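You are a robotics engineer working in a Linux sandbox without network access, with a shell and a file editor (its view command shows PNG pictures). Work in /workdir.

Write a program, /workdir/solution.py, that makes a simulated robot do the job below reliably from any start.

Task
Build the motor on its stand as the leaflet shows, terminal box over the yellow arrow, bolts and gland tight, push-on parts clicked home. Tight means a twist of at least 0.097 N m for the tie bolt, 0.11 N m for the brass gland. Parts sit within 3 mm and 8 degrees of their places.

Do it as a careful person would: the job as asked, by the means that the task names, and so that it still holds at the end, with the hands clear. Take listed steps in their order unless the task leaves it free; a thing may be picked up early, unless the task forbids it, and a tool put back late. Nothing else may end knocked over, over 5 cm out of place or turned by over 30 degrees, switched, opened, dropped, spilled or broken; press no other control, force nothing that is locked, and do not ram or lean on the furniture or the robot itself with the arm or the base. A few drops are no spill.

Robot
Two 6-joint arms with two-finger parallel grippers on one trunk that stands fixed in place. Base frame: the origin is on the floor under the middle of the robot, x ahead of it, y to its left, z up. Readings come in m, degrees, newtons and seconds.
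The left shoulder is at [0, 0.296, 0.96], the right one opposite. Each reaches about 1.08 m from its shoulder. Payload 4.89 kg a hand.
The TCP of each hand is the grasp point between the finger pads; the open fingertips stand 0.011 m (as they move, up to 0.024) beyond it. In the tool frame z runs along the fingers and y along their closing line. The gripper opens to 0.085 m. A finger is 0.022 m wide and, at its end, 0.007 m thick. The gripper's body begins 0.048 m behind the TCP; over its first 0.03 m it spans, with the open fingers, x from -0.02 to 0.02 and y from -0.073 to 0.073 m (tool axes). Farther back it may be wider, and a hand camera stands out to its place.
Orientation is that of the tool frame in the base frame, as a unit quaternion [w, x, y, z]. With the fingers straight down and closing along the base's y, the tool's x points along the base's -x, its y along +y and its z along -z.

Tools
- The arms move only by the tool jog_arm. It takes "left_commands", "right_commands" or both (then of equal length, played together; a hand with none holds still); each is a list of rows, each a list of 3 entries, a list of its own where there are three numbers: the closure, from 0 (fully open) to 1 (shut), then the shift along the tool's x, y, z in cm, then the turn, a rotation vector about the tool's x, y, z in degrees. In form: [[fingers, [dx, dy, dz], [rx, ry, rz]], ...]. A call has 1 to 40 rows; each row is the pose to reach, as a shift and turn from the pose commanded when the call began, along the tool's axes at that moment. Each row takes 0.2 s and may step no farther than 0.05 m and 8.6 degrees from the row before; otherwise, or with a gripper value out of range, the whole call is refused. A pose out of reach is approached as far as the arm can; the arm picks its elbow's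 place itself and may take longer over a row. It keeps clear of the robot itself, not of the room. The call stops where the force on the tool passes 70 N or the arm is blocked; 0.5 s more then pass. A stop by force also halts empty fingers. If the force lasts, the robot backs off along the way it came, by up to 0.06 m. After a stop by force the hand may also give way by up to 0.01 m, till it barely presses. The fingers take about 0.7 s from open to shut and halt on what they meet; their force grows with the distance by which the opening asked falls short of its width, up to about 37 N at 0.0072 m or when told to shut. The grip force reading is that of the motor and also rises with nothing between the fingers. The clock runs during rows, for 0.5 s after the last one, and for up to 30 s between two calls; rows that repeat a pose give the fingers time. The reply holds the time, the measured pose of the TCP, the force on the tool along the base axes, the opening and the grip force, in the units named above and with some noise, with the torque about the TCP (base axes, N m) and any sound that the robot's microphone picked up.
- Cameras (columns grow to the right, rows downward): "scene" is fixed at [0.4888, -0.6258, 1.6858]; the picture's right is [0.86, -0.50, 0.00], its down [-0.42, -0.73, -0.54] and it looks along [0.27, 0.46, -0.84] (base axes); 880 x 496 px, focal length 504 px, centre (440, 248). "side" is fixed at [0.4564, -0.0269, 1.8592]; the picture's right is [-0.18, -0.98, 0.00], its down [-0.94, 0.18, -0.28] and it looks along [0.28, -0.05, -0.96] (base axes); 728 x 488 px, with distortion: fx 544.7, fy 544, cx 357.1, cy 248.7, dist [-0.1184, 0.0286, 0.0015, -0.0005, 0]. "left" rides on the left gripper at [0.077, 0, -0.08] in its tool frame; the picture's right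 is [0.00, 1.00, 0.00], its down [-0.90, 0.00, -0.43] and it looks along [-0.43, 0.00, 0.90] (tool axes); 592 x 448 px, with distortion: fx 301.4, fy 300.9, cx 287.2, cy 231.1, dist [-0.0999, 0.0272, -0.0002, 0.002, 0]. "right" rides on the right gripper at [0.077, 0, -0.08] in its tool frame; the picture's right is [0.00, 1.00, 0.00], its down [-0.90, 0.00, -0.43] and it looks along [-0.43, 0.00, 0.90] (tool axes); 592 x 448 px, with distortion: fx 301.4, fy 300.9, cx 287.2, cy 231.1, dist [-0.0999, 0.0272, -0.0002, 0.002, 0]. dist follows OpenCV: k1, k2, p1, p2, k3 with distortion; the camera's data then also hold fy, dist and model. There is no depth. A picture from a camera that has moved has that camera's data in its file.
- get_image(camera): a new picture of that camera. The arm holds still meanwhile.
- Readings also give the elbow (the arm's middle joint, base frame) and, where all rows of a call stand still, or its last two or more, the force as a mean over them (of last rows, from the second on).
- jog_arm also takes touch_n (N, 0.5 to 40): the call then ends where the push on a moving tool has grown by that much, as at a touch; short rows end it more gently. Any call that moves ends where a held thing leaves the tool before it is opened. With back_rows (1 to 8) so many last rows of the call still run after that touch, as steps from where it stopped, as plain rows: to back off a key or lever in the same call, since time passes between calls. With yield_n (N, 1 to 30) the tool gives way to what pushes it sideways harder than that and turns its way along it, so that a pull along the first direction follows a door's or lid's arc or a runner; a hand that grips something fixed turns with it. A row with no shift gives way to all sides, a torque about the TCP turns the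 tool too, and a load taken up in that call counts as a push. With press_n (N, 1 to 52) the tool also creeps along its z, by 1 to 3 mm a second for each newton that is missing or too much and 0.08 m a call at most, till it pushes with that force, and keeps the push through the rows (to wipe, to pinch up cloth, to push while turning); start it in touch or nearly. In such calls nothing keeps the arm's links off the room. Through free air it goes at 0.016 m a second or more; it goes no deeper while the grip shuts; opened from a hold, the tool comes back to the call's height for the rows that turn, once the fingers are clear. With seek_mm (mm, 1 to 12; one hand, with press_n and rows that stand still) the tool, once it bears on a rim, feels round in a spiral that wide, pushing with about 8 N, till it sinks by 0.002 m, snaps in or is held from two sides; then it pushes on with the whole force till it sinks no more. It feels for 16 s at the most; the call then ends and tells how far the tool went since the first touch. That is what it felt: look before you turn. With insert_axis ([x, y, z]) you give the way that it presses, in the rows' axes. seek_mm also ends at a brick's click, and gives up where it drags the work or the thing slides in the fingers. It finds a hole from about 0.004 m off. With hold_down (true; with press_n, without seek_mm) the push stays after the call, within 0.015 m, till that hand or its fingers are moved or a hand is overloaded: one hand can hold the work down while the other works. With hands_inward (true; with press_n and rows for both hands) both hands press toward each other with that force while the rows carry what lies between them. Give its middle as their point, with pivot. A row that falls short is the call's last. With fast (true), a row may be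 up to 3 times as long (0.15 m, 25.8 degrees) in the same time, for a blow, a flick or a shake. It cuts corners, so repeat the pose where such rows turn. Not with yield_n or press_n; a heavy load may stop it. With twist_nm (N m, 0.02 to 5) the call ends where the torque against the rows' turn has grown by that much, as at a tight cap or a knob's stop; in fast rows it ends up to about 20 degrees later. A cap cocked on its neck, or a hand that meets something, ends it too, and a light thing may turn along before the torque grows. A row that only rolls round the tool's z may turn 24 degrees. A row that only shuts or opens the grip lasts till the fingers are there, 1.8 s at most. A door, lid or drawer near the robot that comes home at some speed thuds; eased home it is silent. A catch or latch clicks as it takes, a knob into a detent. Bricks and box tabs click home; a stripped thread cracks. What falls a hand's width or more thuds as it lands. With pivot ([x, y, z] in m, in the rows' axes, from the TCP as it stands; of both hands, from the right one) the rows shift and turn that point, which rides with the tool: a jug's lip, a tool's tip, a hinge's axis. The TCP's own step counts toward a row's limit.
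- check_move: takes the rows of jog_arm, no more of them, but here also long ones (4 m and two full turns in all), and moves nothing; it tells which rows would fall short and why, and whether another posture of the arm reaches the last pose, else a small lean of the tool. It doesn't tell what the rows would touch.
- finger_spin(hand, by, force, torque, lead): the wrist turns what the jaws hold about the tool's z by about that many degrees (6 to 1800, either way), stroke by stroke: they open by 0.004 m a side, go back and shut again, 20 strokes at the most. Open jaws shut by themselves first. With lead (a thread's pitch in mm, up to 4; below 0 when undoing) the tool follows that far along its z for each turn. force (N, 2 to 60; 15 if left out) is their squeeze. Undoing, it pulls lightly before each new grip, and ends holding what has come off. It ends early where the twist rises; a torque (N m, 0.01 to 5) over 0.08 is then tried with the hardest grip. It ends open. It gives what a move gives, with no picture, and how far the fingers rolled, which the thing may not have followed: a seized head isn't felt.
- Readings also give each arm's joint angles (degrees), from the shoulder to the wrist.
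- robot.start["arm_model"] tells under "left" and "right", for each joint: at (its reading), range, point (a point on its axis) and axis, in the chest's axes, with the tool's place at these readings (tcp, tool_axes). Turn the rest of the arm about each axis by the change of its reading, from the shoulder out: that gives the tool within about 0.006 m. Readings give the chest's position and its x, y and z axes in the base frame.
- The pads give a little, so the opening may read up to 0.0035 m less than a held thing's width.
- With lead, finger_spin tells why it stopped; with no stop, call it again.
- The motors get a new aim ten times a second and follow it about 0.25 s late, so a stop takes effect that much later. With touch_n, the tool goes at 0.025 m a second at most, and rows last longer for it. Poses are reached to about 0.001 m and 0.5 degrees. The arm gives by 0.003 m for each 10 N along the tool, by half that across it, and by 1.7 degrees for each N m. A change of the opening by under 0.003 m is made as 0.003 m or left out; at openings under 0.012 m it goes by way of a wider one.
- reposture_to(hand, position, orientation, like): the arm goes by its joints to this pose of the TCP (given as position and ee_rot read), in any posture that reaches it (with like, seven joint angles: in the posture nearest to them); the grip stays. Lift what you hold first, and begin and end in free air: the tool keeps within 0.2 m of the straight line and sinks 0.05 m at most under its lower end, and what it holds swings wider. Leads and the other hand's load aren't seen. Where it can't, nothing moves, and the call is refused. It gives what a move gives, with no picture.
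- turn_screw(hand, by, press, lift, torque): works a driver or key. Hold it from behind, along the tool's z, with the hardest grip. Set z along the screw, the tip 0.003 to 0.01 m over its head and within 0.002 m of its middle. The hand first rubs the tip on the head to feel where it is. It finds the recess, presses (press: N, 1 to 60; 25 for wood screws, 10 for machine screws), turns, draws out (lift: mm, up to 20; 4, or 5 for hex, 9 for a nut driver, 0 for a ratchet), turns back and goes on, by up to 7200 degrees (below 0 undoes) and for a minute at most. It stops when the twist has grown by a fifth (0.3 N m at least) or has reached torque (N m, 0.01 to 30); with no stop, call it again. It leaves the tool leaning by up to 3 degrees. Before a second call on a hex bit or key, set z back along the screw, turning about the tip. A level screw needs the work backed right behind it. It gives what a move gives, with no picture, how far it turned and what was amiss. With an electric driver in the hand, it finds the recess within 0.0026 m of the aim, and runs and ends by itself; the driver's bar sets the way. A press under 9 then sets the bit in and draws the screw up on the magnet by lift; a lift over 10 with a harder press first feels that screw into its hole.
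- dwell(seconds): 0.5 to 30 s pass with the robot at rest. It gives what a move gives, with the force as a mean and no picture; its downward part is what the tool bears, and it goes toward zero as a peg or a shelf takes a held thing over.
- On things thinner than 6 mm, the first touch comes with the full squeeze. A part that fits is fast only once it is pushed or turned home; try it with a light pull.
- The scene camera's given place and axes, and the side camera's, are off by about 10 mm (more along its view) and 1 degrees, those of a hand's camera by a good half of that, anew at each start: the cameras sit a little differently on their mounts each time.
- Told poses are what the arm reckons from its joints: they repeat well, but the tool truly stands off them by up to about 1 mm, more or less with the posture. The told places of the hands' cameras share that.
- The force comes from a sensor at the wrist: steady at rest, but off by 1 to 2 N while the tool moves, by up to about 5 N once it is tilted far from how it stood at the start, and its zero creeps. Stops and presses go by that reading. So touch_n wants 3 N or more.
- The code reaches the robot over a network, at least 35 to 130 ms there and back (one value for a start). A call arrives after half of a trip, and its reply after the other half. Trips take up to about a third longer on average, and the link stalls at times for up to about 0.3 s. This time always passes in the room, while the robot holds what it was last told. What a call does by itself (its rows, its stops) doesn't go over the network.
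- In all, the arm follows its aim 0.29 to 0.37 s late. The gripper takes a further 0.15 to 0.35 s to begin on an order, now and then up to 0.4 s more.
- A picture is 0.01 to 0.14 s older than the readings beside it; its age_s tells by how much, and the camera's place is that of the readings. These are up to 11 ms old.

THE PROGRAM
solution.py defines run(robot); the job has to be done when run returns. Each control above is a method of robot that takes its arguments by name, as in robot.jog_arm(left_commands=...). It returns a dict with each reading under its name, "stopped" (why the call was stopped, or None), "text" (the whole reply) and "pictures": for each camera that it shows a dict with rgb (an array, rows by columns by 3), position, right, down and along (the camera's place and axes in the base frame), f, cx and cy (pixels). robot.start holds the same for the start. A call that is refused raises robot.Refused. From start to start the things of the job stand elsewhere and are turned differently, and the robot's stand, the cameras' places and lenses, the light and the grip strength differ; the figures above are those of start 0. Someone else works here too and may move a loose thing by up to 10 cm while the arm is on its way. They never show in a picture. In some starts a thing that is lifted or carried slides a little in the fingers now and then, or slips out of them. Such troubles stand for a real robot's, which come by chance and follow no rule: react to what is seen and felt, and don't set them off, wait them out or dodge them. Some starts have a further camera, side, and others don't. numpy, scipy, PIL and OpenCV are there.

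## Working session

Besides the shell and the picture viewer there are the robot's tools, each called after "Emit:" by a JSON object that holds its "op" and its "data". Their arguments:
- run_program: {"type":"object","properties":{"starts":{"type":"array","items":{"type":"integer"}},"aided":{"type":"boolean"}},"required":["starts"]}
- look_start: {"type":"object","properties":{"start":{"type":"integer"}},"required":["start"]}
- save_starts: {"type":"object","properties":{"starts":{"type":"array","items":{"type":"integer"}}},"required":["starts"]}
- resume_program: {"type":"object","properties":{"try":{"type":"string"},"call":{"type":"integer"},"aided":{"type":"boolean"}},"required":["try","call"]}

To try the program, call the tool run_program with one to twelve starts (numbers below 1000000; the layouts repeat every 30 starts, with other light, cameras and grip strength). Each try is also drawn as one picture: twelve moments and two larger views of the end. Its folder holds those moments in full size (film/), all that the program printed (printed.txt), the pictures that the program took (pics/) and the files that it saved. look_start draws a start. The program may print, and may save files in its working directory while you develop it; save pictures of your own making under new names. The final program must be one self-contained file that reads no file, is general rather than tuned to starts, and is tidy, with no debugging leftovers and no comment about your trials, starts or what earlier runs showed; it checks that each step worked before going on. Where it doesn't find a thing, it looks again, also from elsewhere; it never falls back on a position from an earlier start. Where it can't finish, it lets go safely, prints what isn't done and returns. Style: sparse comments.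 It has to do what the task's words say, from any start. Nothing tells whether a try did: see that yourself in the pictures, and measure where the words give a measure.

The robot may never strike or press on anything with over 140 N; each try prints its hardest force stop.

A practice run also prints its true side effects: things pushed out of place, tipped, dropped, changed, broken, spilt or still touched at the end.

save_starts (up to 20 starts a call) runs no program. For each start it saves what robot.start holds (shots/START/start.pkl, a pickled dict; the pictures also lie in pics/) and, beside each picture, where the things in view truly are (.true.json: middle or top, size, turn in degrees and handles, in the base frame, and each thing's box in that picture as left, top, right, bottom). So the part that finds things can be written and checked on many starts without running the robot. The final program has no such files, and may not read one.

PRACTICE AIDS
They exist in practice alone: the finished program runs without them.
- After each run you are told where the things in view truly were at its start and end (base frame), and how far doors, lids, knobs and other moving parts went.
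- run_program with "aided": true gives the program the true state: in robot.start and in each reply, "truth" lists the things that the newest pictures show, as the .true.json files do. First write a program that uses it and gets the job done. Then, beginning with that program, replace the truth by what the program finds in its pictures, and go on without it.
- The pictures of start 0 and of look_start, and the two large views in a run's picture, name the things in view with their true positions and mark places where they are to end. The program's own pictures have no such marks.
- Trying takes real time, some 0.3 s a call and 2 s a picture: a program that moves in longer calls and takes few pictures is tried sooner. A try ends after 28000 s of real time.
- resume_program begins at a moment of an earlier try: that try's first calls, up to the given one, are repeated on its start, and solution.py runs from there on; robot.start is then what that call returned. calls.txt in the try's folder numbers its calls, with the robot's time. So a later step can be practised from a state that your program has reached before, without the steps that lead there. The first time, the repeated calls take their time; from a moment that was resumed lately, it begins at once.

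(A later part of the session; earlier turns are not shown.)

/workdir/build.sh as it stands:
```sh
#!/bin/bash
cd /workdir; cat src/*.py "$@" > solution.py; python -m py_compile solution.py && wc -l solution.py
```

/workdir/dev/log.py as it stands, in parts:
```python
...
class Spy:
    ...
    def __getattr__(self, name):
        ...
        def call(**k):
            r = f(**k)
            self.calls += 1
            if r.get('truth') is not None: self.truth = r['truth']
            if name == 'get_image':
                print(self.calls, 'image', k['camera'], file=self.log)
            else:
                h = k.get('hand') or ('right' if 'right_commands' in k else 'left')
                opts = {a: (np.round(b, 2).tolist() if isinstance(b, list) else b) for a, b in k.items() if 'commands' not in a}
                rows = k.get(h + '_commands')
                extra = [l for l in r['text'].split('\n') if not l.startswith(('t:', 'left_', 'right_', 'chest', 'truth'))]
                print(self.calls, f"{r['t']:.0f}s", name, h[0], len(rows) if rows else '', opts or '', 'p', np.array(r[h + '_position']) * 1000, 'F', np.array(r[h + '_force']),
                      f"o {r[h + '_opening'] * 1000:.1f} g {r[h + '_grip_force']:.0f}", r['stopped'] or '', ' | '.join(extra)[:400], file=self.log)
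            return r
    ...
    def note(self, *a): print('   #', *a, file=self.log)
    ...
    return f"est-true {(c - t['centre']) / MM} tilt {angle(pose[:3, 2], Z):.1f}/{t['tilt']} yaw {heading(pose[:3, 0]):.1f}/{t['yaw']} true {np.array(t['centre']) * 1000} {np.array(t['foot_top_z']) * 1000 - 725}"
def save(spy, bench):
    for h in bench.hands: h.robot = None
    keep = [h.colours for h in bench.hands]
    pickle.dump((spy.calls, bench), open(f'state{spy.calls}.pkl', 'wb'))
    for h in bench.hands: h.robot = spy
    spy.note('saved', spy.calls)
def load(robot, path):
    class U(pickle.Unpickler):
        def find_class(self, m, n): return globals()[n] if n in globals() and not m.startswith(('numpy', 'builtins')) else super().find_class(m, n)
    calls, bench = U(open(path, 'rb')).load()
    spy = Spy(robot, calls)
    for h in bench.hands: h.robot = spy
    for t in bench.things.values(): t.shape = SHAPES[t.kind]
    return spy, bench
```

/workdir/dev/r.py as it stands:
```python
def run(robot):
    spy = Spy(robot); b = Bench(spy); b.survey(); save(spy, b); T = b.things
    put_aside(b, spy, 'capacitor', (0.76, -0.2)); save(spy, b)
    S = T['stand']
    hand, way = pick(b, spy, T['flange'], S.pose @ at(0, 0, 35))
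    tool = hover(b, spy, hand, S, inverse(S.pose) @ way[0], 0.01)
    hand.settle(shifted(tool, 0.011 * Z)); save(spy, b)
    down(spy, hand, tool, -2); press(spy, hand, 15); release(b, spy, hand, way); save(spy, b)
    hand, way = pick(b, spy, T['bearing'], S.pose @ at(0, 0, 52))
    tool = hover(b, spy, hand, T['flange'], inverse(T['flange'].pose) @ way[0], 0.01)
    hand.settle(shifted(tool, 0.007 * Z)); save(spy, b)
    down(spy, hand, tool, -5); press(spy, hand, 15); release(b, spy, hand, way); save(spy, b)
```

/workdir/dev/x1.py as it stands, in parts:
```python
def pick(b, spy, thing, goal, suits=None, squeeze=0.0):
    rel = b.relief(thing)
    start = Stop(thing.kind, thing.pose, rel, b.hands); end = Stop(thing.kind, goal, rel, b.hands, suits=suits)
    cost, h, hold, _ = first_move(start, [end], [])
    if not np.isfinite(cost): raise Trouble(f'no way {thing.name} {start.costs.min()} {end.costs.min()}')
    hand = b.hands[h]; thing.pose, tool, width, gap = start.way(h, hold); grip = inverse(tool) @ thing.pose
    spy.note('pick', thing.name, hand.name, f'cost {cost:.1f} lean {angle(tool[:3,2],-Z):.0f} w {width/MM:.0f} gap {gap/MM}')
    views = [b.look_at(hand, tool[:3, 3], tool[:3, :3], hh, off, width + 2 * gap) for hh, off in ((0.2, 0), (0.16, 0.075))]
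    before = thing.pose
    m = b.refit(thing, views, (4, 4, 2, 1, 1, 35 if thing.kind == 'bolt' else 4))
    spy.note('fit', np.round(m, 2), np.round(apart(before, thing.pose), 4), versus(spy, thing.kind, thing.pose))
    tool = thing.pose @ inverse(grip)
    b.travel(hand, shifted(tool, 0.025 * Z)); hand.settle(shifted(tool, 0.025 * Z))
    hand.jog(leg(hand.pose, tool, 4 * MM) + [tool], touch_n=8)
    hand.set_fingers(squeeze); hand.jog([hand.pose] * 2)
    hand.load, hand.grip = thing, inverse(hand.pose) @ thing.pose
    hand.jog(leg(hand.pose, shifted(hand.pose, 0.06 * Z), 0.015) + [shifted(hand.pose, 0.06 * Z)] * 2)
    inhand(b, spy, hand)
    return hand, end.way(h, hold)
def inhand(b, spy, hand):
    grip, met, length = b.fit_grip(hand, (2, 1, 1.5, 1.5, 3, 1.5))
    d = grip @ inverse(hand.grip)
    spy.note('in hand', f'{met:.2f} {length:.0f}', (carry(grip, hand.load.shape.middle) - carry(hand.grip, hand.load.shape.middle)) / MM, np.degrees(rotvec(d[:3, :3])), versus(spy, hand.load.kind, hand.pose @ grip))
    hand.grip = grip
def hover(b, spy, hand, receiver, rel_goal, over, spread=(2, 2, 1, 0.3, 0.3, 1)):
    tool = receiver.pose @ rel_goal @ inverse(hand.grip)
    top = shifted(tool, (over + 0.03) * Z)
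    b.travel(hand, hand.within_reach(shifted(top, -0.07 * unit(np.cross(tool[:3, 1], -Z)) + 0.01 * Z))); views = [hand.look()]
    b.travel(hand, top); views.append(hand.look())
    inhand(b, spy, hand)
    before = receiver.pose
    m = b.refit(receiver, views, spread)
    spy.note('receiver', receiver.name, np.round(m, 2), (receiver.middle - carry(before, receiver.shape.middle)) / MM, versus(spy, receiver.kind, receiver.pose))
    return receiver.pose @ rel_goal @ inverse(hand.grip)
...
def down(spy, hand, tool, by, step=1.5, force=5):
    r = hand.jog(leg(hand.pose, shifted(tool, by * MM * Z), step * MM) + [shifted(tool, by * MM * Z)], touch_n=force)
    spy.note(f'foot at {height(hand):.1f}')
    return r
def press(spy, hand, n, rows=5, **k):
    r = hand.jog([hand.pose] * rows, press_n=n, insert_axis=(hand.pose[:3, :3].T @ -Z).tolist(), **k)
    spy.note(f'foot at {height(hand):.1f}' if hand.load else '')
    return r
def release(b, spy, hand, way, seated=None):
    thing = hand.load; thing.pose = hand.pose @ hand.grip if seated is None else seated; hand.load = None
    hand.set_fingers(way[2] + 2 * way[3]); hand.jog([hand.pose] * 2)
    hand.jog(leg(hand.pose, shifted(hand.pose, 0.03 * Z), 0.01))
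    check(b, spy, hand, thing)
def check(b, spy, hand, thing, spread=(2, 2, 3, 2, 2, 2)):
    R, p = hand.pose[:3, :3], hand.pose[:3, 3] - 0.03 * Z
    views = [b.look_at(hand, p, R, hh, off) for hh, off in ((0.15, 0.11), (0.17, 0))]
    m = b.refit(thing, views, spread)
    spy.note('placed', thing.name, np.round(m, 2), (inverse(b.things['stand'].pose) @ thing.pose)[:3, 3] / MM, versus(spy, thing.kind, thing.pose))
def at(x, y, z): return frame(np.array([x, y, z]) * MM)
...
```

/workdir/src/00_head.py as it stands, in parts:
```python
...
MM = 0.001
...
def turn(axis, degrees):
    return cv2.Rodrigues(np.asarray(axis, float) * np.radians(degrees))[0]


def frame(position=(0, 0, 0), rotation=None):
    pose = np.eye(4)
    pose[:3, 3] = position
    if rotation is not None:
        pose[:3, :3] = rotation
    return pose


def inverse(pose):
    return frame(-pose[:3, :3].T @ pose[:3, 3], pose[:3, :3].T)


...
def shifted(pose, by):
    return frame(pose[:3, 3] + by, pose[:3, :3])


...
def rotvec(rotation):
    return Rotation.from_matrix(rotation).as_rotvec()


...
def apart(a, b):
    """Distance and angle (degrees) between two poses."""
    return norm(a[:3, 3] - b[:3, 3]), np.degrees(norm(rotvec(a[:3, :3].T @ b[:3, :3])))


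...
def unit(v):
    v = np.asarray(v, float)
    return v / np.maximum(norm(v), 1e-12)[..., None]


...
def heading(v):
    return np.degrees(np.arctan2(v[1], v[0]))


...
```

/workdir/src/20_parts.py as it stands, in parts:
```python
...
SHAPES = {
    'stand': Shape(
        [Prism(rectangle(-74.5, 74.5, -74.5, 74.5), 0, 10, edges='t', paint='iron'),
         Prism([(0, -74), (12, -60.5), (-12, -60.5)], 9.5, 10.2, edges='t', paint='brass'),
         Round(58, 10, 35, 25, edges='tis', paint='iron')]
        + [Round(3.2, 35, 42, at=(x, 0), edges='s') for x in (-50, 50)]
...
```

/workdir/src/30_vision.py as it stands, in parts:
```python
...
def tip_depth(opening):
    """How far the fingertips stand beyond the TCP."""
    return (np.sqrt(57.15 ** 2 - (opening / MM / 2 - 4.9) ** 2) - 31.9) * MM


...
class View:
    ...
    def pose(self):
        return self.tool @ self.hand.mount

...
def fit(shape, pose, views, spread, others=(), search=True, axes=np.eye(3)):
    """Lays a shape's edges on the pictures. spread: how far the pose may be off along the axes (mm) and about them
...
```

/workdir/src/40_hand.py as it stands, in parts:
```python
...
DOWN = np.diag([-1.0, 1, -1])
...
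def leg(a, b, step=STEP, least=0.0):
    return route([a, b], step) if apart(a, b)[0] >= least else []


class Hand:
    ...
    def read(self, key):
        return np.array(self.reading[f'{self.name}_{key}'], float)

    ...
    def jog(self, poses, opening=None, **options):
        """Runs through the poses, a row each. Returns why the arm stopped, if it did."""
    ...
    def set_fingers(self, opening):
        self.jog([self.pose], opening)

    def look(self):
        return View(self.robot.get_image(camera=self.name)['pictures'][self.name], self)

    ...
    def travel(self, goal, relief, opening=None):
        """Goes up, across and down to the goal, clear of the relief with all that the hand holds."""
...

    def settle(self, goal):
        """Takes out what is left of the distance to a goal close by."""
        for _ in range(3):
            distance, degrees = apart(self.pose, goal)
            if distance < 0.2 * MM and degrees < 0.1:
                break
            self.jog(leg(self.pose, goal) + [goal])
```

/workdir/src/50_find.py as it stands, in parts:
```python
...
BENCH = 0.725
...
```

```bash
cd /workdir && python - <<'E'
s=open('dev/log.py').read()
s=s[:s.index('def save(')]+'''def save(spy, bench):
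    def plain(v):
        if isinstance(v, Thing): return ('thing', v.name)
        if isinstance(v, Hand): return ('hand', v.name)
        return v
    d = {'calls': spy.calls, 'bench': {k: v for k, v in bench.__dict__.items() if k not in ('hands', 'things')},
         'hands': [{k: plain(v) if k != 'reading' else {a: c for a, c in v.items() if a not in ('pictures', 'truth')} for k, v in h.__dict__.items() if k not in ('robot', 'colours') and not callable(v)} for h in bench.hands],
         'things': {n: {k: plain(v) for k, v in t.__dict__.items() if k != 'shape'} for n, t in bench.things.items()}}
    big = {k: d['bench'].pop(k) for k in list(d['bench']) if isinstance(d['bench'][k], np.ndarray) and d['bench'][k].size > 1000}
    if not hasattr(spy, 'big') or 'big' not in spy.__dict__:
        spy.big = os.path.abspath('big.npz'); np.savez_compressed(spy.big, **big, **{h.name: h.colours for h in bench.hands})
    d['big'] = spy.big
    pickle.dump(d, open(f'state{spy.calls}.pkl', 'wb'))
    spy.note('saved', spy.calls)
def load(robot, path, cls=None):
    d = pickle.load(open(path, 'rb')); spy = Spy(robot, d['calls']) if robot else None; big = dict(np.load(d['big']))
    if spy: spy.big = d['big']
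    bench = object.__new__(cls or Bench); bench.__dict__.update(d['bench']); bench.things = {}; bench.hands = []
    for n, t in d['things'].items():
        bench.things[n] = o = object.__new__(Thing); o.__dict__.update(t); o.shape = SHAPES[o.kind]
    for h in d['hands']:
        o = object.__new__(Hand); o.__dict__.update(h); o.robot = spy; o.colours = big.pop(o.name); bench.hands.append(o)
    for o in bench.hands + list(bench.things.values()):
        for k, v in o.__dict__.items():
            if isinstance(v, tuple) and len(v) == 2 and isinstance(v[0], str) and v[0] == 'thing': o.__dict__[k] = bench.things[v[1]]
    bench.__dict__.update(big)
    return spy, bench
'''
s=s.replace("if not hasattr(spy, 'big') or 'big' not in spy.__dict__:","if 'big' not in spy.__dict__:")
open('dev/log.py','w').write(s)
E
./build.sh dev/log.py dev/x1.py dev/r.py
```

```text
1345 solution.py
```

Emit:
{"op": "run_program", "data": {"starts": [25], "aided": true}}

```text
start 25: the program crashed; ended at 167 s after 81 calls; force stops 0; side effects: none; picture: runs/010_start25/film.png
truly, at the start (base frame, m): motor flange middle [0.682, 0.307, 0.735], turned -93.0 degrees; stator frame middle [0.878, 0.306, 0.765], turned 36.0 degrees; rear shield middle [0.711, 0.507, 0.738], turned 77.0 degrees; small rotor middle [0.655, 0.063, 0.813], turned 92.0 degrees; sealed bearing middle [0.683, -0.074, 0.752], turned -91.0 degrees; sealed bearing middle [0.682, -0.134, 0.752], turned -91.0 degrees; preload washer middle [0.681, -0.194, 0.749], turned -91.0 degrees; shaft seal middle [0.679, -0.249, 0.751], turned -91.0 degrees; motor capacitor middle [0.757, 0.06, 0.763], turned -77.0 degrees; terminal block middle [0.705, 0.004, 0.742], turned -171.0 degrees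; tie bolt middle [0.866, -0.158, 0.784], turned -91.0 degrees; tie bolt middle [0.865, -0.206, 0.784], turned -91.0 degrees; tie bolt middle [0.864, -0.254, 0.784], turned -91.0 degrees; tie bolt middle [0.863, -0.302, 0.784], turned -91.0 degrees; brass gland middle [0.626, -0.134, 0.735], turned 108.0 degrees; terminal box lid middle [0.706, 0.145, 0.736], turned 176.0 degrees
truly, at the end (base frame, m): motor flange middle [0.82, 0.1, 0.77], turned -90.0 degrees; stator frame middle [0.878, 0.306, 0.765], turned 36.0 degrees; rear shield middle [0.711, 0.507, 0.738], turned 77.0 degrees; small rotor middle [0.655, 0.063, 0.813], turned 92.0 degrees; sealed bearing middle [0.683, -0.074, 0.752], turned -91.0 degrees; sealed bearing middle [0.682, -0.134, 0.752], turned -91.0 degrees; preload washer middle [0.681, -0.194, 0.749], turned -91.0 degrees; shaft seal middle [0.679, -0.249, 0.751], turned -91.0 degrees; motor capacitor middle [0.761, -0.2, 0.763], turned -104.0 degrees; terminal block middle [0.705, 0.004, 0.742], turned -171.0 degrees; tie bolt middle [0.866, -0.158, 0.784], turned -91.0 degrees; tie bolt middle [0.865, -0.206, 0.784], turned -91.0 degrees; tie bolt middle [0.864, -0.254, 0.784], turned -91.0 degrees; tie bolt middle [0.863, -0.302, 0.784], turned -91.0 degrees; brass gland middle [0.626, -0.134, 0.735], turned 108.0 degrees; terminal box lid middle [0.706, 0.145, 0.736], turned 176.0 degrees
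Traceback (most recent call last):
  File "solution.py", line 1342, in run
    hand, way = pick(b, spy, T['bearing'], S.pose @ at(0, 0, 52))
                ~~~~^^^^^^^^^^^^^^^^^^^^^^^^^^^^^^^^^^^^^^^^^^^^^
  File "solution.py", line 1279, in pick
    if not np.isfinite(cost): raise Trouble(f'no way {thing.name} {start.costs.min()} {end.costs.min()}')
                              ^^^^^^^^^^^^^^^^^^^^^^^^^^^^^^^^^^^^^^^^^^^^^^^^^^^^^^^^^^^^^^^^^^^^^^^^^^^
<run_path>.Trouble: no way bearing 0.27581098762001877 inf
```

```bash
cd /workdir && tail -n +28 $(ls -d runs/*_start25 | tail -1)/log.txt | cut -c1-330
```

```text
   # saved 27
   # pick capacitor right cost 0.0 lean 0 w 30 gap 8.0
28 82s jog_arm r 18  p [ 852.8 -106.   959.2] F [ 0.3 -0.4 -0.2] o 46.4 g 0  right joints allow a turn about the tool's z of: [120.0, -230.0]
29 85s jog_arm r 13  p [801.6  84.  916.3] F [-0.4 -0.9 -0.4] o 46.4 g 0  right joints allow a turn about the tool's z of: [180.0, -170.0]
30 image right
31 87s jog_arm r 5  p [757.6  59.1 876.1] F [ 0.5 -0.4 -0.9] o 46.4 g 0  right joints allow a turn about the tool's z of: [180.0, -170.0]
32 image right
   # fit [  0.9 337.1] [0.  0.3] est-true [ 0.3 -0.3 -0.6] tilt 0.4/0 yaw 30.0/-77.0 true [757.  60. 763.] [10. 66.]
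33 90s jog_arm r 9  p [756.9  59.9 821.8] F [ 0.2 -0.7  0.1] o 46.0 g 0  right joints allow a turn about the tool's z of: [180.0, -170.0]
34 91s jog_arm r 5  p [756.8  59.1 821.8] F [ 0.1 -0.6  0. ] o 46.4 g 0  right joints allow a turn about the tool's z of: [180.0, -170.0]
35 93s jog_arm r 5  p [757.9  60.2 821.9] F [ 0.  -0.9  0.1] o 46.4 g 0  right joints allow a turn about the tool's z of: [180.0, -170.0]
36 95s jog_arm r 5  p [756.8  58.9 821.6] F [ 0.  -0.4 -0.4] o 46.4 g 0  right joints allow a turn about the tool's z of: [180.0, -170.0]
37 98s jog_arm r 10 {'touch_n': 8} p [757.1  59.1 796.3] F [ 0.1 -0.7  0.4] o 46.0 g 0  right joints allow a turn about the tool's z of: [180.0, -170.0]
38 99s jog_arm r 1  p [757.1  59.2 796.5] F [ 0.4 -0.2  0.7] o 29.6 g 32  right joints allow a turn about the tool's z of: [180.0, -170.0]
39 100s jog_arm r 2  p [757.1  59.2 796.5] F [ 0.5 -0.5  0.8] o 29.6 g 30  right joints allow a turn about the tool's z of: [180.0, -170.0]
40 103s jog_arm r 9  p [758.   59.8 856.3] F [ 0.3 -0.7 -1. ] o 29.6 g 30  right joints allow a turn about the tool's z of: [180.0, -170.0]
41 image right
   # in hand 0.59 284 [1.8 0.1 1. ] [ 0.8 -0.8  0. ] est-true [-1.3 -0.6  4.2] tilt 1.3/0 yaw 30.0/-74.0 true [758.  60. 817.] [ 64. 121.]
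42 107s jog_arm r 14  p [ 761.2 -200.8  801.8] F [-2.2 -1.9 10.5] o 29.6 g 31  right joints allow a turn about the tool's z of: [160.0, -180.0]
43 108s jog_arm r 20 {'touch_n': 3} p [ 761.4 -200.9  802. ] F [ 0.2 -1.3  1.7] o 29.6 g 31 stopped in row 4 (right hand): the force on the tool changed by as much as was asked; the commanded pose now lies on the row's line, as far along as the tool got right joints allow a turn about the tool's z of: [160.0, -180.0] | stopped i
   # foot at 14.0
44 110s jog_arm r 1  p [ 760.6 -200.9  801.1] F [ 0.5 -0.5  0.2] o 46.4 g 0  right joints allow a turn about the tool's z of: [160.0, -180.0]
45 111s jog_arm r 2  p [ 760.6 -200.9  801.2] F [ 0.4 -0.6  0. ] o 46.4 g 0  right joints allow a turn about the tool's z of: [160.0, -180.0]
46 113s jog_arm r 6  p [ 760.2 -201.   831.3] F [ 0.3 -0.9 -1. ] o 46.4 g 0  right joints allow a turn about the tool's z of: [160.0, -180.0]
47 114s jog_arm r 5  p [ 725.2 -199.7  869.7] F [ 0.7 -0.7 -0.5] o 46.4 g 0  right joints allow a turn about the tool's z of: [160.0, -180.0]
48 image right
49 116s jog_arm r 6  p [ 834.7 -200.5  889. ] F [ 0.6 -0.1 -0.1] o 46.4 g 0  right joints allow a turn about the tool's z of: [170.0, -180.0]
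50 image right
   # placed capacitor [  1.  259.6] [300.  -58.5   9.1] est-true [-0.3 -0.  -0.9] tilt 0.3/0 yaw -0.0/-104.0 true [ 761. -200.  763.] [10. 66.]
   # saved 50
   # pick flange left cost 0.0 lean 0 w 42 gap 8.0
51 122s jog_arm r 18  p [ 450.  -618.9 1031.3] F [ 0.2 -0.5 -0.5] o 46.4 g 0  right joints allow a turn about the tool's z of: [220.0, -130.0]
52 125s jog_arm l 15  p [760.1 301.8 877.1] F [ 0.5 -0.2  0.5] o 57.2 g 0  left joints allow a turn about the tool's z of: [170.0, -180.0]
53 image left
54 127s jog_arm l 6  p [687.3 308.7 837.5] F [ 0.3 -0.7  0.9] o 57.2 g 0  left joints allow a turn about the tool's z of: [170.0, -180.0]
55 image left
   # fit [   0.8 2042.2] [0.  0.3] est-true [ 0.5  0.5 -1.8] tilt 0.3/0 yaw 86.5/-93.0 true [682. 307. 735.] [ 0. 20.]
56 129s jog_arm l 5  p [682.4 307.6 782.3] F [ 0.2 -1.   0.6] o 57.2 g 0  left joints allow a turn about the tool's z of: [170.0, -180.0]
57 131s jog_arm l 5  p [682.3 307.7 782.4] F [ 0.3 -1.1  0.4] o 57.2 g 0  left joints allow a turn about the tool's z of: [170.0, -180.0]
58 133s jog_arm l 5  p [682.3 307.7 782.5] F [ 0.5 -0.7  0.3] o 57.2 g 0  left joints allow a turn about the tool's z of: [170.0, -180.0]
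59 135s jog_arm l 5  p [682.2 306.6 781.4] F [-0.2 -0.9  0.8] o 57.2 g 0  left joints allow a turn about the tool's z of: [170.0, -180.0]
60 137s jog_arm l 10 {'touch_n': 8} p [683.  307.8 757.6] F [-0.3  0.4  0.5] o 57.2 g 0  left joints allow a turn about the tool's z of: [170.0, -180.0]
61 139s jog_arm l 1  p [682.9 307.7 757.7] F [-0.1  0.4  0.3] o 42.0 g 31  left joints allow a turn about the tool's z of: [170.0, -180.0]
62 140s jog_arm l 2  p [682.9 307.7 757.7] F [ 0.  -0.3  0.6] o 42.0 g 31  left joints allow a turn about the tool's z of: [170.0, -180.0]
63 143s jog_arm l 9  p [683.1 307.6 817.7] F [ 0.   0.2 -2.4] o 42.0 g 31  left joints allow a turn about the tool's z of: [170.0, -180.0]
64 image left
   # in hand 0.74 1134 [-0.2  0.1 -0.7] [-0.3 -0.2 -0. ] est-true [ 0.8 -0.5 -1.1] tilt 0.6/0 yaw 86.5/-93.0 true [682. 308. 795.] [60. 80.]
65 146s jog_arm l 11  p [889.4  99.5 842.7] F [ 0.  0. -3.] o 42.0 g 31  left joints allow a turn about the tool's z of: [180.0, -160.0]
66 image left
67 148s jog_arm l 5  p [819.7 100.9 833.6] F [ 0.5 -0.4 -2.5] o 42.0 g 31  left joints allow a turn about the tool's z of: [180.0, -160.0]
68 image left
69 image left
   # in hand 0.73 1134 [ 0.1 -0.  -0.1] [-0.   0.2 -0.1] est-true [ 0.2 -0.6 -1.1] tilt 0.3/1 yaw 89.9/-90.0 true [819. 101. 811.] [75. 97.]
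   # receiver stand [  0.7 932.3] [ 1.3  0.3 -2.8] no truth
70 150s jog_arm l 5  p [821.5 100.  802.1] F [-0.3 -0.4 -3. ] o 42.0 g 31  left joints allow a turn about the tool's z of: [180.0, -160.0]
71 152s jog_arm l 5  p [821.6 101.1 801.9] F [ 0.1 -0.5 -3. ] o 42.0 g 31  left joints allow a turn about the tool's z of: [180.0, -160.0]
72 153s jog_arm l 5  p [821.6  99.9 801.9] F [ 0.9 -0.7 -2.8] o 42.0 g 31  left joints allow a turn about the tool's z of: [180.0, -160.0]
   # saved 72
73 156s jog_arm l 12 {'touch_n': 5} p [821.1 100.3 792.9] F [ 0.  -1.1 -2. ] o 42.0 g 31 stopped in row 11 (left hand): the force on the tool changed by as much as was asked; the commanded pose now lies on the row's line, as far along as the tool got left joints allow a turn about the tool's z of: [180.0, -160.0] | stopped in ro
   # foot at 34.2
74 158s jog_arm l 5 {'press_n': 15, 'insert_axis': [0.01, -0.0, 1.0]} p [820.9 100.3 792.7] F [-3.2  0.3 12.1] o 42.0 g 31  left joints allow a turn about the tool's z of: [180.0, -160.0]
   # foot at 34.0
75 160s jog_arm l 1  p [820.9 100.3 792.7] F [ 0.8 -0.7 -0.2] o 57.6 g 0  left joints allow a turn about the tool's z of: [180.0, -160.0]
76 161s jog_arm l 2  p [820.9 100.3 792.7] F [ 0.6 -1.   0. ] o 57.6 g 0  left joints allow a turn about the tool's z of: [180.0, -160.0]
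77 163s jog_arm l 6  p [820.6 101.  815.6] F [ 0.5 -0.7  0. ] o 57.6 g 0  left joints allow a turn about the tool's z of: [180.0, -160.0]
78 165s jog_arm l 5  p [791.7 101.5 855. ] F [ 0.8 -0.2 -0.1] o 57.6 g 0  left joints allow a turn about the tool's z of: [180.0, -160.0]
79 image left
80 167s jog_arm l 6  p [901.2 100.8 875. ] F [ 0.5 -0.6  0.1] o 57.6 g 0  left joints allow a turn about the tool's z of: [180.0, -160.0]
81 image left
   # placed flange [   0.8 2124.3] [ 0.  -0.6 36.7] est-true [ 0.3  0.  -1. ] tilt 0.7/0 yaw 90.1/-90.0 true [820. 100. 770.] [35. 55.]
   # saved 81
```

```bash
cd /workdir && python - <<'E'
s=open('dev/log.py').read()
s=s.replace("""if not l.startswith(('t:', 'left_', 'right_', 'chest', 'truth'))]""","""if not l.startswith(('t:', 'left_', 'right_', 'chest', 'truth', 'stopped')) and 'joints allow' not in l]""")
s=s.replace("r['stopped'] or '', ","(r['stopped'] or '').replace('the force on the tool changed by as much as was asked; the commanded pose now lies on the row\\'s line, as far along as the tool got', 'touch').replace('stopped in ', ''), ")
open('dev/log.py','w').write(s)
E
cat > dev/r.py <<'E'
def run(robot):
    spy, b = load(robot, '/workdir/runs/010_start25/state81.pkl'); T = b.things; hand = b.hands[0]
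    S = T['stand']; fl = T['flange']
    def J(): return np.round(hand.read('joint angles'), 2).tolist()
    def mv(d, n=3):
        rows = [[hand.closure, (hand.pose[:3,:3].T @ np.array(d) / 10 * min(1,(i + 1) / n)).tolist(), [0, 0, 0]] for i in range(n + 1)]
        p0 = hand.pose; hand.reading = spy.jog_arm(left_commands=rows)
        v = hand.look(); p, m, l = fit(fl.shape, fl.pose, [v], (2, 2, 0, 0, 0, 1), (), False)
        print(d, ((hand.pose[:3, 3] - p0[:3, 3]) / MM).round(2).tolist(), np.degrees(rotvec(v.tool[:3,:3] @ DOWN.T)).round(2).tolist(), 'seen', ((p[:3, 3] - fl.pose[:3, 3]) / MM).round(2).tolist()[:2], J())
    for d in ([0,3,0],[0,3,0],[0,-3,0],[0,-3,0],[0,0.3,0],[0,0.3,0],[0,-0.3,0],[3,0,0],[3,0,0],[-3,0,0],[-3,0,0],[0,0,-3],[0,0,-3],[0,0,-10],[0.3,0.3,-3],[-0.3,-0.3,-3],[0,0,10],[0,0,0]): mv(d)
    print(hand.reading['text'])
E
./build.sh dev/log.py dev/x1.py dev/r.py
```

```text
1344 solution.py
```

Emit:
{"op": "resume_program", "data": {"try": "010_start25", "call": 81, "aided": true}}

```text
start 25: the program ran to its end; ended at 197 s after 36 calls; force stops 0; side effects: none; picture: runs/011_start25/film.png
truly, at the start (base frame, m): motor flange middle [0.682, 0.307, 0.735], turned -93.0 degrees; stator frame middle [0.878, 0.306, 0.765], turned 36.0 degrees; rear shield middle [0.711, 0.507, 0.738], turned 77.0 degrees; small rotor middle [0.655, 0.063, 0.813], turned 92.0 degrees; sealed bearing middle [0.683, -0.074, 0.752], turned -91.0 degrees; sealed bearing middle [0.682, -0.134, 0.752], turned -91.0 degrees; preload washer middle [0.681, -0.194, 0.749], turned -91.0 degrees; shaft seal middle [0.679, -0.249, 0.751], turned -91.0 degrees; motor capacitor middle [0.757, 0.06, 0.763], turned -77.0 degrees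; terminal block middle [0.705, 0.004, 0.742], turned -171.0 degrees; tie bolt middle [0.866, -0.158, 0.784], turned -91.0 degrees; tie bolt middle [0.865, -0.206, 0.784], turned -91.0 degrees; tie bolt middle [0.864, -0.254, 0.784], turned -91.0 degrees; tie bolt middle [0.863, -0.302, 0.784], turned -91.0 degrees; brass gland middle [0.626, -0.134, 0.735], turned 108.0 degrees; terminal box lid middle [0.706, 0.145, 0.736], turned 176.0 degrees
truly, at the end (base frame, m): motor flange middle [0.82, 0.1, 0.77], turned -90.0 degrees; stator frame middle [0.878, 0.306, 0.765], turned 36.0 degrees; rear shield middle [0.711, 0.507, 0.738], turned 77.0 degrees; small rotor middle [0.655, 0.063, 0.813], turned 92.0 degrees; sealed bearing middle [0.683, -0.074, 0.752], turned -91.0 degrees; sealed bearing middle [0.682, -0.134, 0.752], turned -91.0 degrees; preload washer middle [0.681, -0.194, 0.749], turned -91.0 degrees; shaft seal middle [0.679, -0.249, 0.751], turned -91.0 degrees; motor capacitor middle [0.761, -0.2, 0.763], turned -104.0 degrees; terminal block middle [0.705, 0.004, 0.742], turned -171.0 degrees; tie bolt middle [0.866, -0.158, 0.784], turned -91.0 degrees; tie bolt middle [0.865, -0.206, 0.784], turned -91.0 degrees; tie bolt middle [0.864, -0.254, 0.784], turned -91.0 degrees; tie bolt middle [0.863, -0.302, 0.784], turned -91.0 degrees; brass gland middle [0.626, -0.134, 0.735], turned 108.0 degrees; terminal box lid middle [0.706, 0.145, 0.736], turned 176.0 degrees
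.0, -3.4, 0.2] [-0.31, -0.72, -0.32] seen [-0.07, -0.04] [12.1, 68.1, 0.0, 22.3, 91.1, 89.8, 11.9]
[0, 0.3, 0] [0.1, 0.0, 0.1] [-0.31, -0.73, -0.31] seen [0.03, -0.04] [12.1, 68.1, 0.0, 22.3, 91.1, 89.8, 11.9]
[0, 0.3, 0] [0.0, 0.0, 0.0] [-0.31, -0.73, -0.31] seen [0.03, -0.04] [12.1, 68.1, 0.0, 22.3, 91.1, 89.8, 11.9]
[0, -0.3, 0] [0.0, 0.0, 0.0] [-0.31, -0.73, -0.31] seen [0.02, -0.04] [12.1, 68.1, 0.0, 22.3, 91.1, 89.8, 11.9]
[3, 0, 0] [3.0, 0.0, -0.6] [-0.31, -0.71, -0.32] seen [0.04, 0.07] [12.1, 69.1, 0.0, 20.2, 90.1, 89.8, 11.9]
[3, 0, 0] [3.0, -0.1, 0.0] [-0.32, -0.72, -0.33] seen [0.06, 0.04] [12.1, 70.3, 0.0, 17.8, 88.9, 89.8, 11.9]
[-3, 0, 0] [-3.5, 0.3, 0.2] [-0.31, -0.71, -0.33] seen [-0.15, 0.19] [12.1, 69.0, 0.0, 20.4, 90.2, 89.8, 11.9]
[-3, 0, 0] [-2.1, 0.0, -0.1] [-0.32, -0.72, -0.32] seen [0.02, -0.01] [12.1, 68.2, 0.0, 22.1, 91.1, 89.8, 11.9]
[0, 0, -3] [-0.1, -0.1, -2.7] [-0.33, -0.72, -0.32] seen [-0.12, -0.15] [12.1, 68.2, 0.0, 22.4, 91.4, 89.8, 11.9]
[0, 0, -3] [-0.4, 0.3, -2.8] [-0.32, -0.71, -0.34] seen [-0.31, 0.1] [12.1, 68.2, 0.0, 23.0, 91.9, 89.8, 11.9]
[0, 0, -10] [0.4, -0.2, -10.4] [-0.33, -0.71, -0.33] seen [-0.1, -0.15] [12.1, 68.3, 0.0, 24.1, 93.2, 89.8, 11.9]
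[0.3, 0.3, -3] [0.1, 0.2, -3.4] [-0.3, -0.72, -0.32] seen [0.05, 0.03] [12.1, 68.4, 0.0, 24.5, 93.7, 89.8, 11.9]
[-0.3, -0.3, -3] [0.0, 0.1, -3.0] [-0.3, -0.73, -0.32] seen [0.11, 0.13] [12.1, 68.4, 0.0, 24.9, 94.1, 89.8, 11.9]
[0, 0, 10] [0.0, -0.1, 10.9] [-0.32, -0.73, -0.32] seen [0.01, 0.05] [12.1, 68.3, 0.0, 23.6, 92.7, 89.8, 11.9]
[0, 0, 0] [0.0, 0.0, -0.1] [-0.32, -0.73, -0.32] seen [-0.01, 0.04] [12.1, 68.3, 0.0, 23.6, 92.7, 89.8, 11.9]
t: 196.8
left_position: [0.9017, 0.1013, 0.8636]
left_ee_rot: [0.006, 0.002, 1.0, -0.003]
left_force: [-0.2, -0.7, 0.8]
left_mean force: [0.1, -0.54, 0.73]
left_wrist_torque: [0.07, -0.01, 0.0]
left_opening: 0.0576
left_grip_force: 0.1
left_joint angles: [12.1, 68.3, 0.0, 23.6, 92.7, 89.8, 11.9]
left_elbow: [0.4448, 0.3298, 1.117]
right_position: [0.4504, -0.619, 1.0322]
right_ee_rot: [-0.002, -0.001, 1.0, 0.001]
right_force: [0.5, -0.8, -0.3]
right_mean force: [0.69, -1.13, -0.02]
right_wrist_torque: [0.11, 0.07, 0.0]
right_opening: 0.0464
right_grip_force: 0.0
right_joint angles: [-44.7, -8.0, 0.0, 113.7, 105.5, 90.1, -44.8]
right_elbow: [0.023, -0.373, 1.3811]
left joints allow a turn about the tool's z of: [180.0, -160.0]
chest position: [0.0, 0.0001, 0.9599]
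chest axes: [[1.0, 0.0, 0.0], [0.0, 1.0, 0.0], [0.0, 0.0, 1.0]]
```

```bash
cd /workdir && python - <<'E'
s=open('src/40_hand.py').read()
old=s[s.index("    def settle(self, goal):"):]
new='''    def settle(self, goal):
        """Comes to a goal close by, always from the same side, since the joints stick a little."""
        away = 4 * MM * Z + 2 * MM * unit(np.cross(Z, goal[:3, 3] - self.shoulder))
        for _ in range(4):
            self.jog(leg(self.pose, shifted(goal, away), 10 * MM) + [shifted(goal, share * away) for share in (1, 0.6, 0.2, 0, 0)])
            distance, degrees = apart(self.pose, goal)
            if distance < 0.3 * MM and degrees < 0.15:
                break
'''
s=s.replace(old,new)
open('src/40_hand.py','w').write(s)
s=open('dev/x1.py').read()
s=s.replace("(2, 1, 1.5, 1.5, 3, 1.5)","(3, 1, 8, 1.5, 4, 1.5)").replace("spread=(2, 2, 1, 0.3, 0.3, 1)","spread=(2, 2, 0.3, 0.3, 0.3, 1)")
s=s.replace("b.travel(hand, shifted(tool, 0.025 * Z)); hand.settle","hand.settle")
s+='''
def snap(b, name, z, rel=None):
    t = b.things[name]; t.pose = frame((*t.pose[:2, 3], BENCH + z * MM), turn(Z, heading(t.pose[:3, 0])))
'''
open('dev/x1.py','w').write(s)
E
cat > lg.sh <<'E'
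#!/bin/bash
# brief log of the newest run of a start
grep -E '#|\{|row|sound|click|finger_spin|dwell' $(ls -d /workdir/runs/*_start$1 | tail -1)/log.txt | sed -E 's/  +/ /g; s/jog_arm //; s/, .insert_axis.: \[[^]]*\]//' | cut -c1-${2:-260}
E
chmod +x lg.sh
cat > dev/r.py <<'E'
def run(robot):
    spy, b = load(robot, '/workdir/runs/010_start25/state81.pkl'); T = b.things; S = T['stand']
    S.pose[2, 3] = BENCH; snap(b, 'flange', 35); S.pose[:2, 3] = T['flange'].pose[:2, 3]; S.pose[:3,:3] = turn(Z, -90)
    hand, way = pick(b, spy, T['bearing'], S.pose @ at(0, 0, 52))
    tool = hover(b, spy, hand, T['flange'], inverse(T['flange'].pose) @ way[0], 0.01)
    hand.settle(shifted(tool, 0.007 * Z)); save(spy, b)
    down(spy, hand, tool, -5); press(spy, hand, 15); hand.jog([hand.pose] * 3, touch_n=30); release(b, spy, hand, way); save(spy, b)
    hand.set_fingers(0.018); tool = frame((*T['bearing'].pose[:2, 3], BENCH + 0.063 + tip_depth(0.018)), tool[:3, :3])
    b.travel(hand, shifted(tool, 0.01 * Z)); hand.settle(tool)
    for n in (6, 15, 30, 45):
        press(spy, hand, n, 8); spy.note('tip at', (hand.pose[2, 3] - BENCH - tip_depth(hand.opening)) / MM)
    for k in range(3): hand.jog([shifted(hand.pose, 0.01 * Z)] * 3, touch_n=40)
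    hand.set_fingers(0.06); check(b, spy, hand, T['bearing']); save(spy, b)
E
./build.sh dev/log.py dev/x1.py dev/r.py
```

```text
1350 solution.py
```

Emit:
{"op": "resume_program", "data": {"try": "010_start25", "call": 81, "aided": true}}

```text
start 25: the program crashed; ended at 194 s after 14 calls; force stops 0; side effects: none; picture: runs/012_start25/film.png
truly, at the start (base frame, m): motor flange middle [0.682, 0.307, 0.735], turned -93.0 degrees; stator frame middle [0.878, 0.306, 0.765], turned 36.0 degrees; rear shield middle [0.711, 0.507, 0.738], turned 77.0 degrees; small rotor middle [0.655, 0.063, 0.813], turned 92.0 degrees; sealed bearing middle [0.683, -0.074, 0.752], turned -91.0 degrees; sealed bearing middle [0.682, -0.134, 0.752], turned -91.0 degrees; preload washer middle [0.681, -0.194, 0.749], turned -91.0 degrees; shaft seal middle [0.679, -0.249, 0.751], turned -91.0 degrees; motor capacitor middle [0.757, 0.06, 0.763], turned -77.0 degrees; terminal block middle [0.705, 0.004, 0.742], turned -171.0 degrees; tie bolt middle [0.866, -0.158, 0.784], turned -91.0 degrees; tie bolt middle [0.865, -0.206, 0.784], turned -91.0 degrees; tie bolt middle [0.864, -0.254, 0.784], turned -91.0 degrees; tie bolt middle [0.863, -0.302, 0.784], turned -91.0 degrees; brass gland middle [0.626, -0.134, 0.735], turned 108.0 degrees; terminal box lid middle [0.706, 0.145, 0.736], turned 176.0 degrees
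truly, at the end (base frame, m): motor flange middle [0.82, 0.1, 0.77], turned -90.0 degrees; stator frame middle [0.878, 0.306, 0.765], turned 36.0 degrees; rear shield middle [0.711, 0.507, 0.738], turned 77.0 degrees; small rotor middle [0.655, 0.063, 0.813], turned 92.0 degrees; sealed bearing middle [0.791, -0.029, 0.735], turned 42.0 degrees; sealed bearing middle [0.682, -0.134, 0.752], turned -91.0 degrees; preload washer middle [0.681, -0.194, 0.749], turned -91.0 degrees; shaft seal middle [0.679, -0.249, 0.751], turned -91.0 degrees; motor capacitor middle [0.761, -0.2, 0.763], turned -104.0 degrees; terminal block middle [0.705, 0.004, 0.742], turned -171.0 degrees; tie bolt middle [0.866, -0.158, 0.784], turned -91.0 degrees; tie bolt middle [0.865, -0.206, 0.784], turned -91.0 degrees; tie bolt middle [0.864, -0.254, 0.784], turned -91.0 degrees; tie bolt middle [0.863, -0.302, 0.784], turned -91.0 degrees; brass gland middle [0.626, -0.134, 0.735], turned 108.0 degrees; terminal box lid middle [0.706, 0.145, 0.736], turned 176.0 degrees
Traceback (most recent call last):
  File "solution.py", line 1342, in run
    tool = hover(b, spy, hand, T['flange'], inverse(T['flange'].pose) @ way[0], 0.01)
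  File "solution.py", line 1303, in hover
    b.travel(hand, hand.within_reach(shifted(top, -0.07 * unit(np.cross(tool[:3, 1], -Z)) + 0.01 * Z))); views = [hand.look()]
    ~~~~~~~~^^^^^^^^^^^^^^^^^^^^^^^^^^^^^^^^^^^^^^^^^^^^^^^^^^^^^^^^^^^^^^^^^^^^^^^^^^^^^^^^^^^^^^^^^^^
  File "solution.py", line 1159, in travel
    hand.travel(goal, relief, opening)
    ~~~~~~~~~~~^^^^^^^^^^^^^^^^^^^^^^^
  File "solution.py", line 755, in travel
    raise Trouble(f'the {self.name} arm was stopped on its way: {self.reading["stopped"]}')
<run_path>.Trouble: the left arm was stopped on its way: stopped in row 8 (left hand): the held thing left the tool; the commanded pose is now the measured one
```

```bash
cd /workdir && ./lg.sh 25
```

```text
 # pick bearing left cost 3.2 lean 0 w 32 gap 8.0
 # fit [ 1. 455.1] [0. 0.] est-true [ 0.1 -0. -1.4] tilt 0.0/0 yaw -31.4/-91.0 true [683. -74. 752.] [22. 32.]
90 186s l 10 {'touch_n': 8} p [683.5 -73.9 774.3] F [ 0.5 -0.8 0.8] o 47.7 g 0 
 # in hand 0.94 335 [-1.1 0.3 0.3] [-0.5 -1.1 -0. ] est-true [ 1. -1. -2.1] tilt 1.2/1 yaw -31.4/-91.0 true [683. -73. 813.] [82. 93.]
95 194s l 10 p [864.3 63.6 853.9] F [-0.1 -0.5 0.1] o 9.1 g 2 row 8 (left hand): the held thing left the tool; the commanded pose is now the measured one heard: thud
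```

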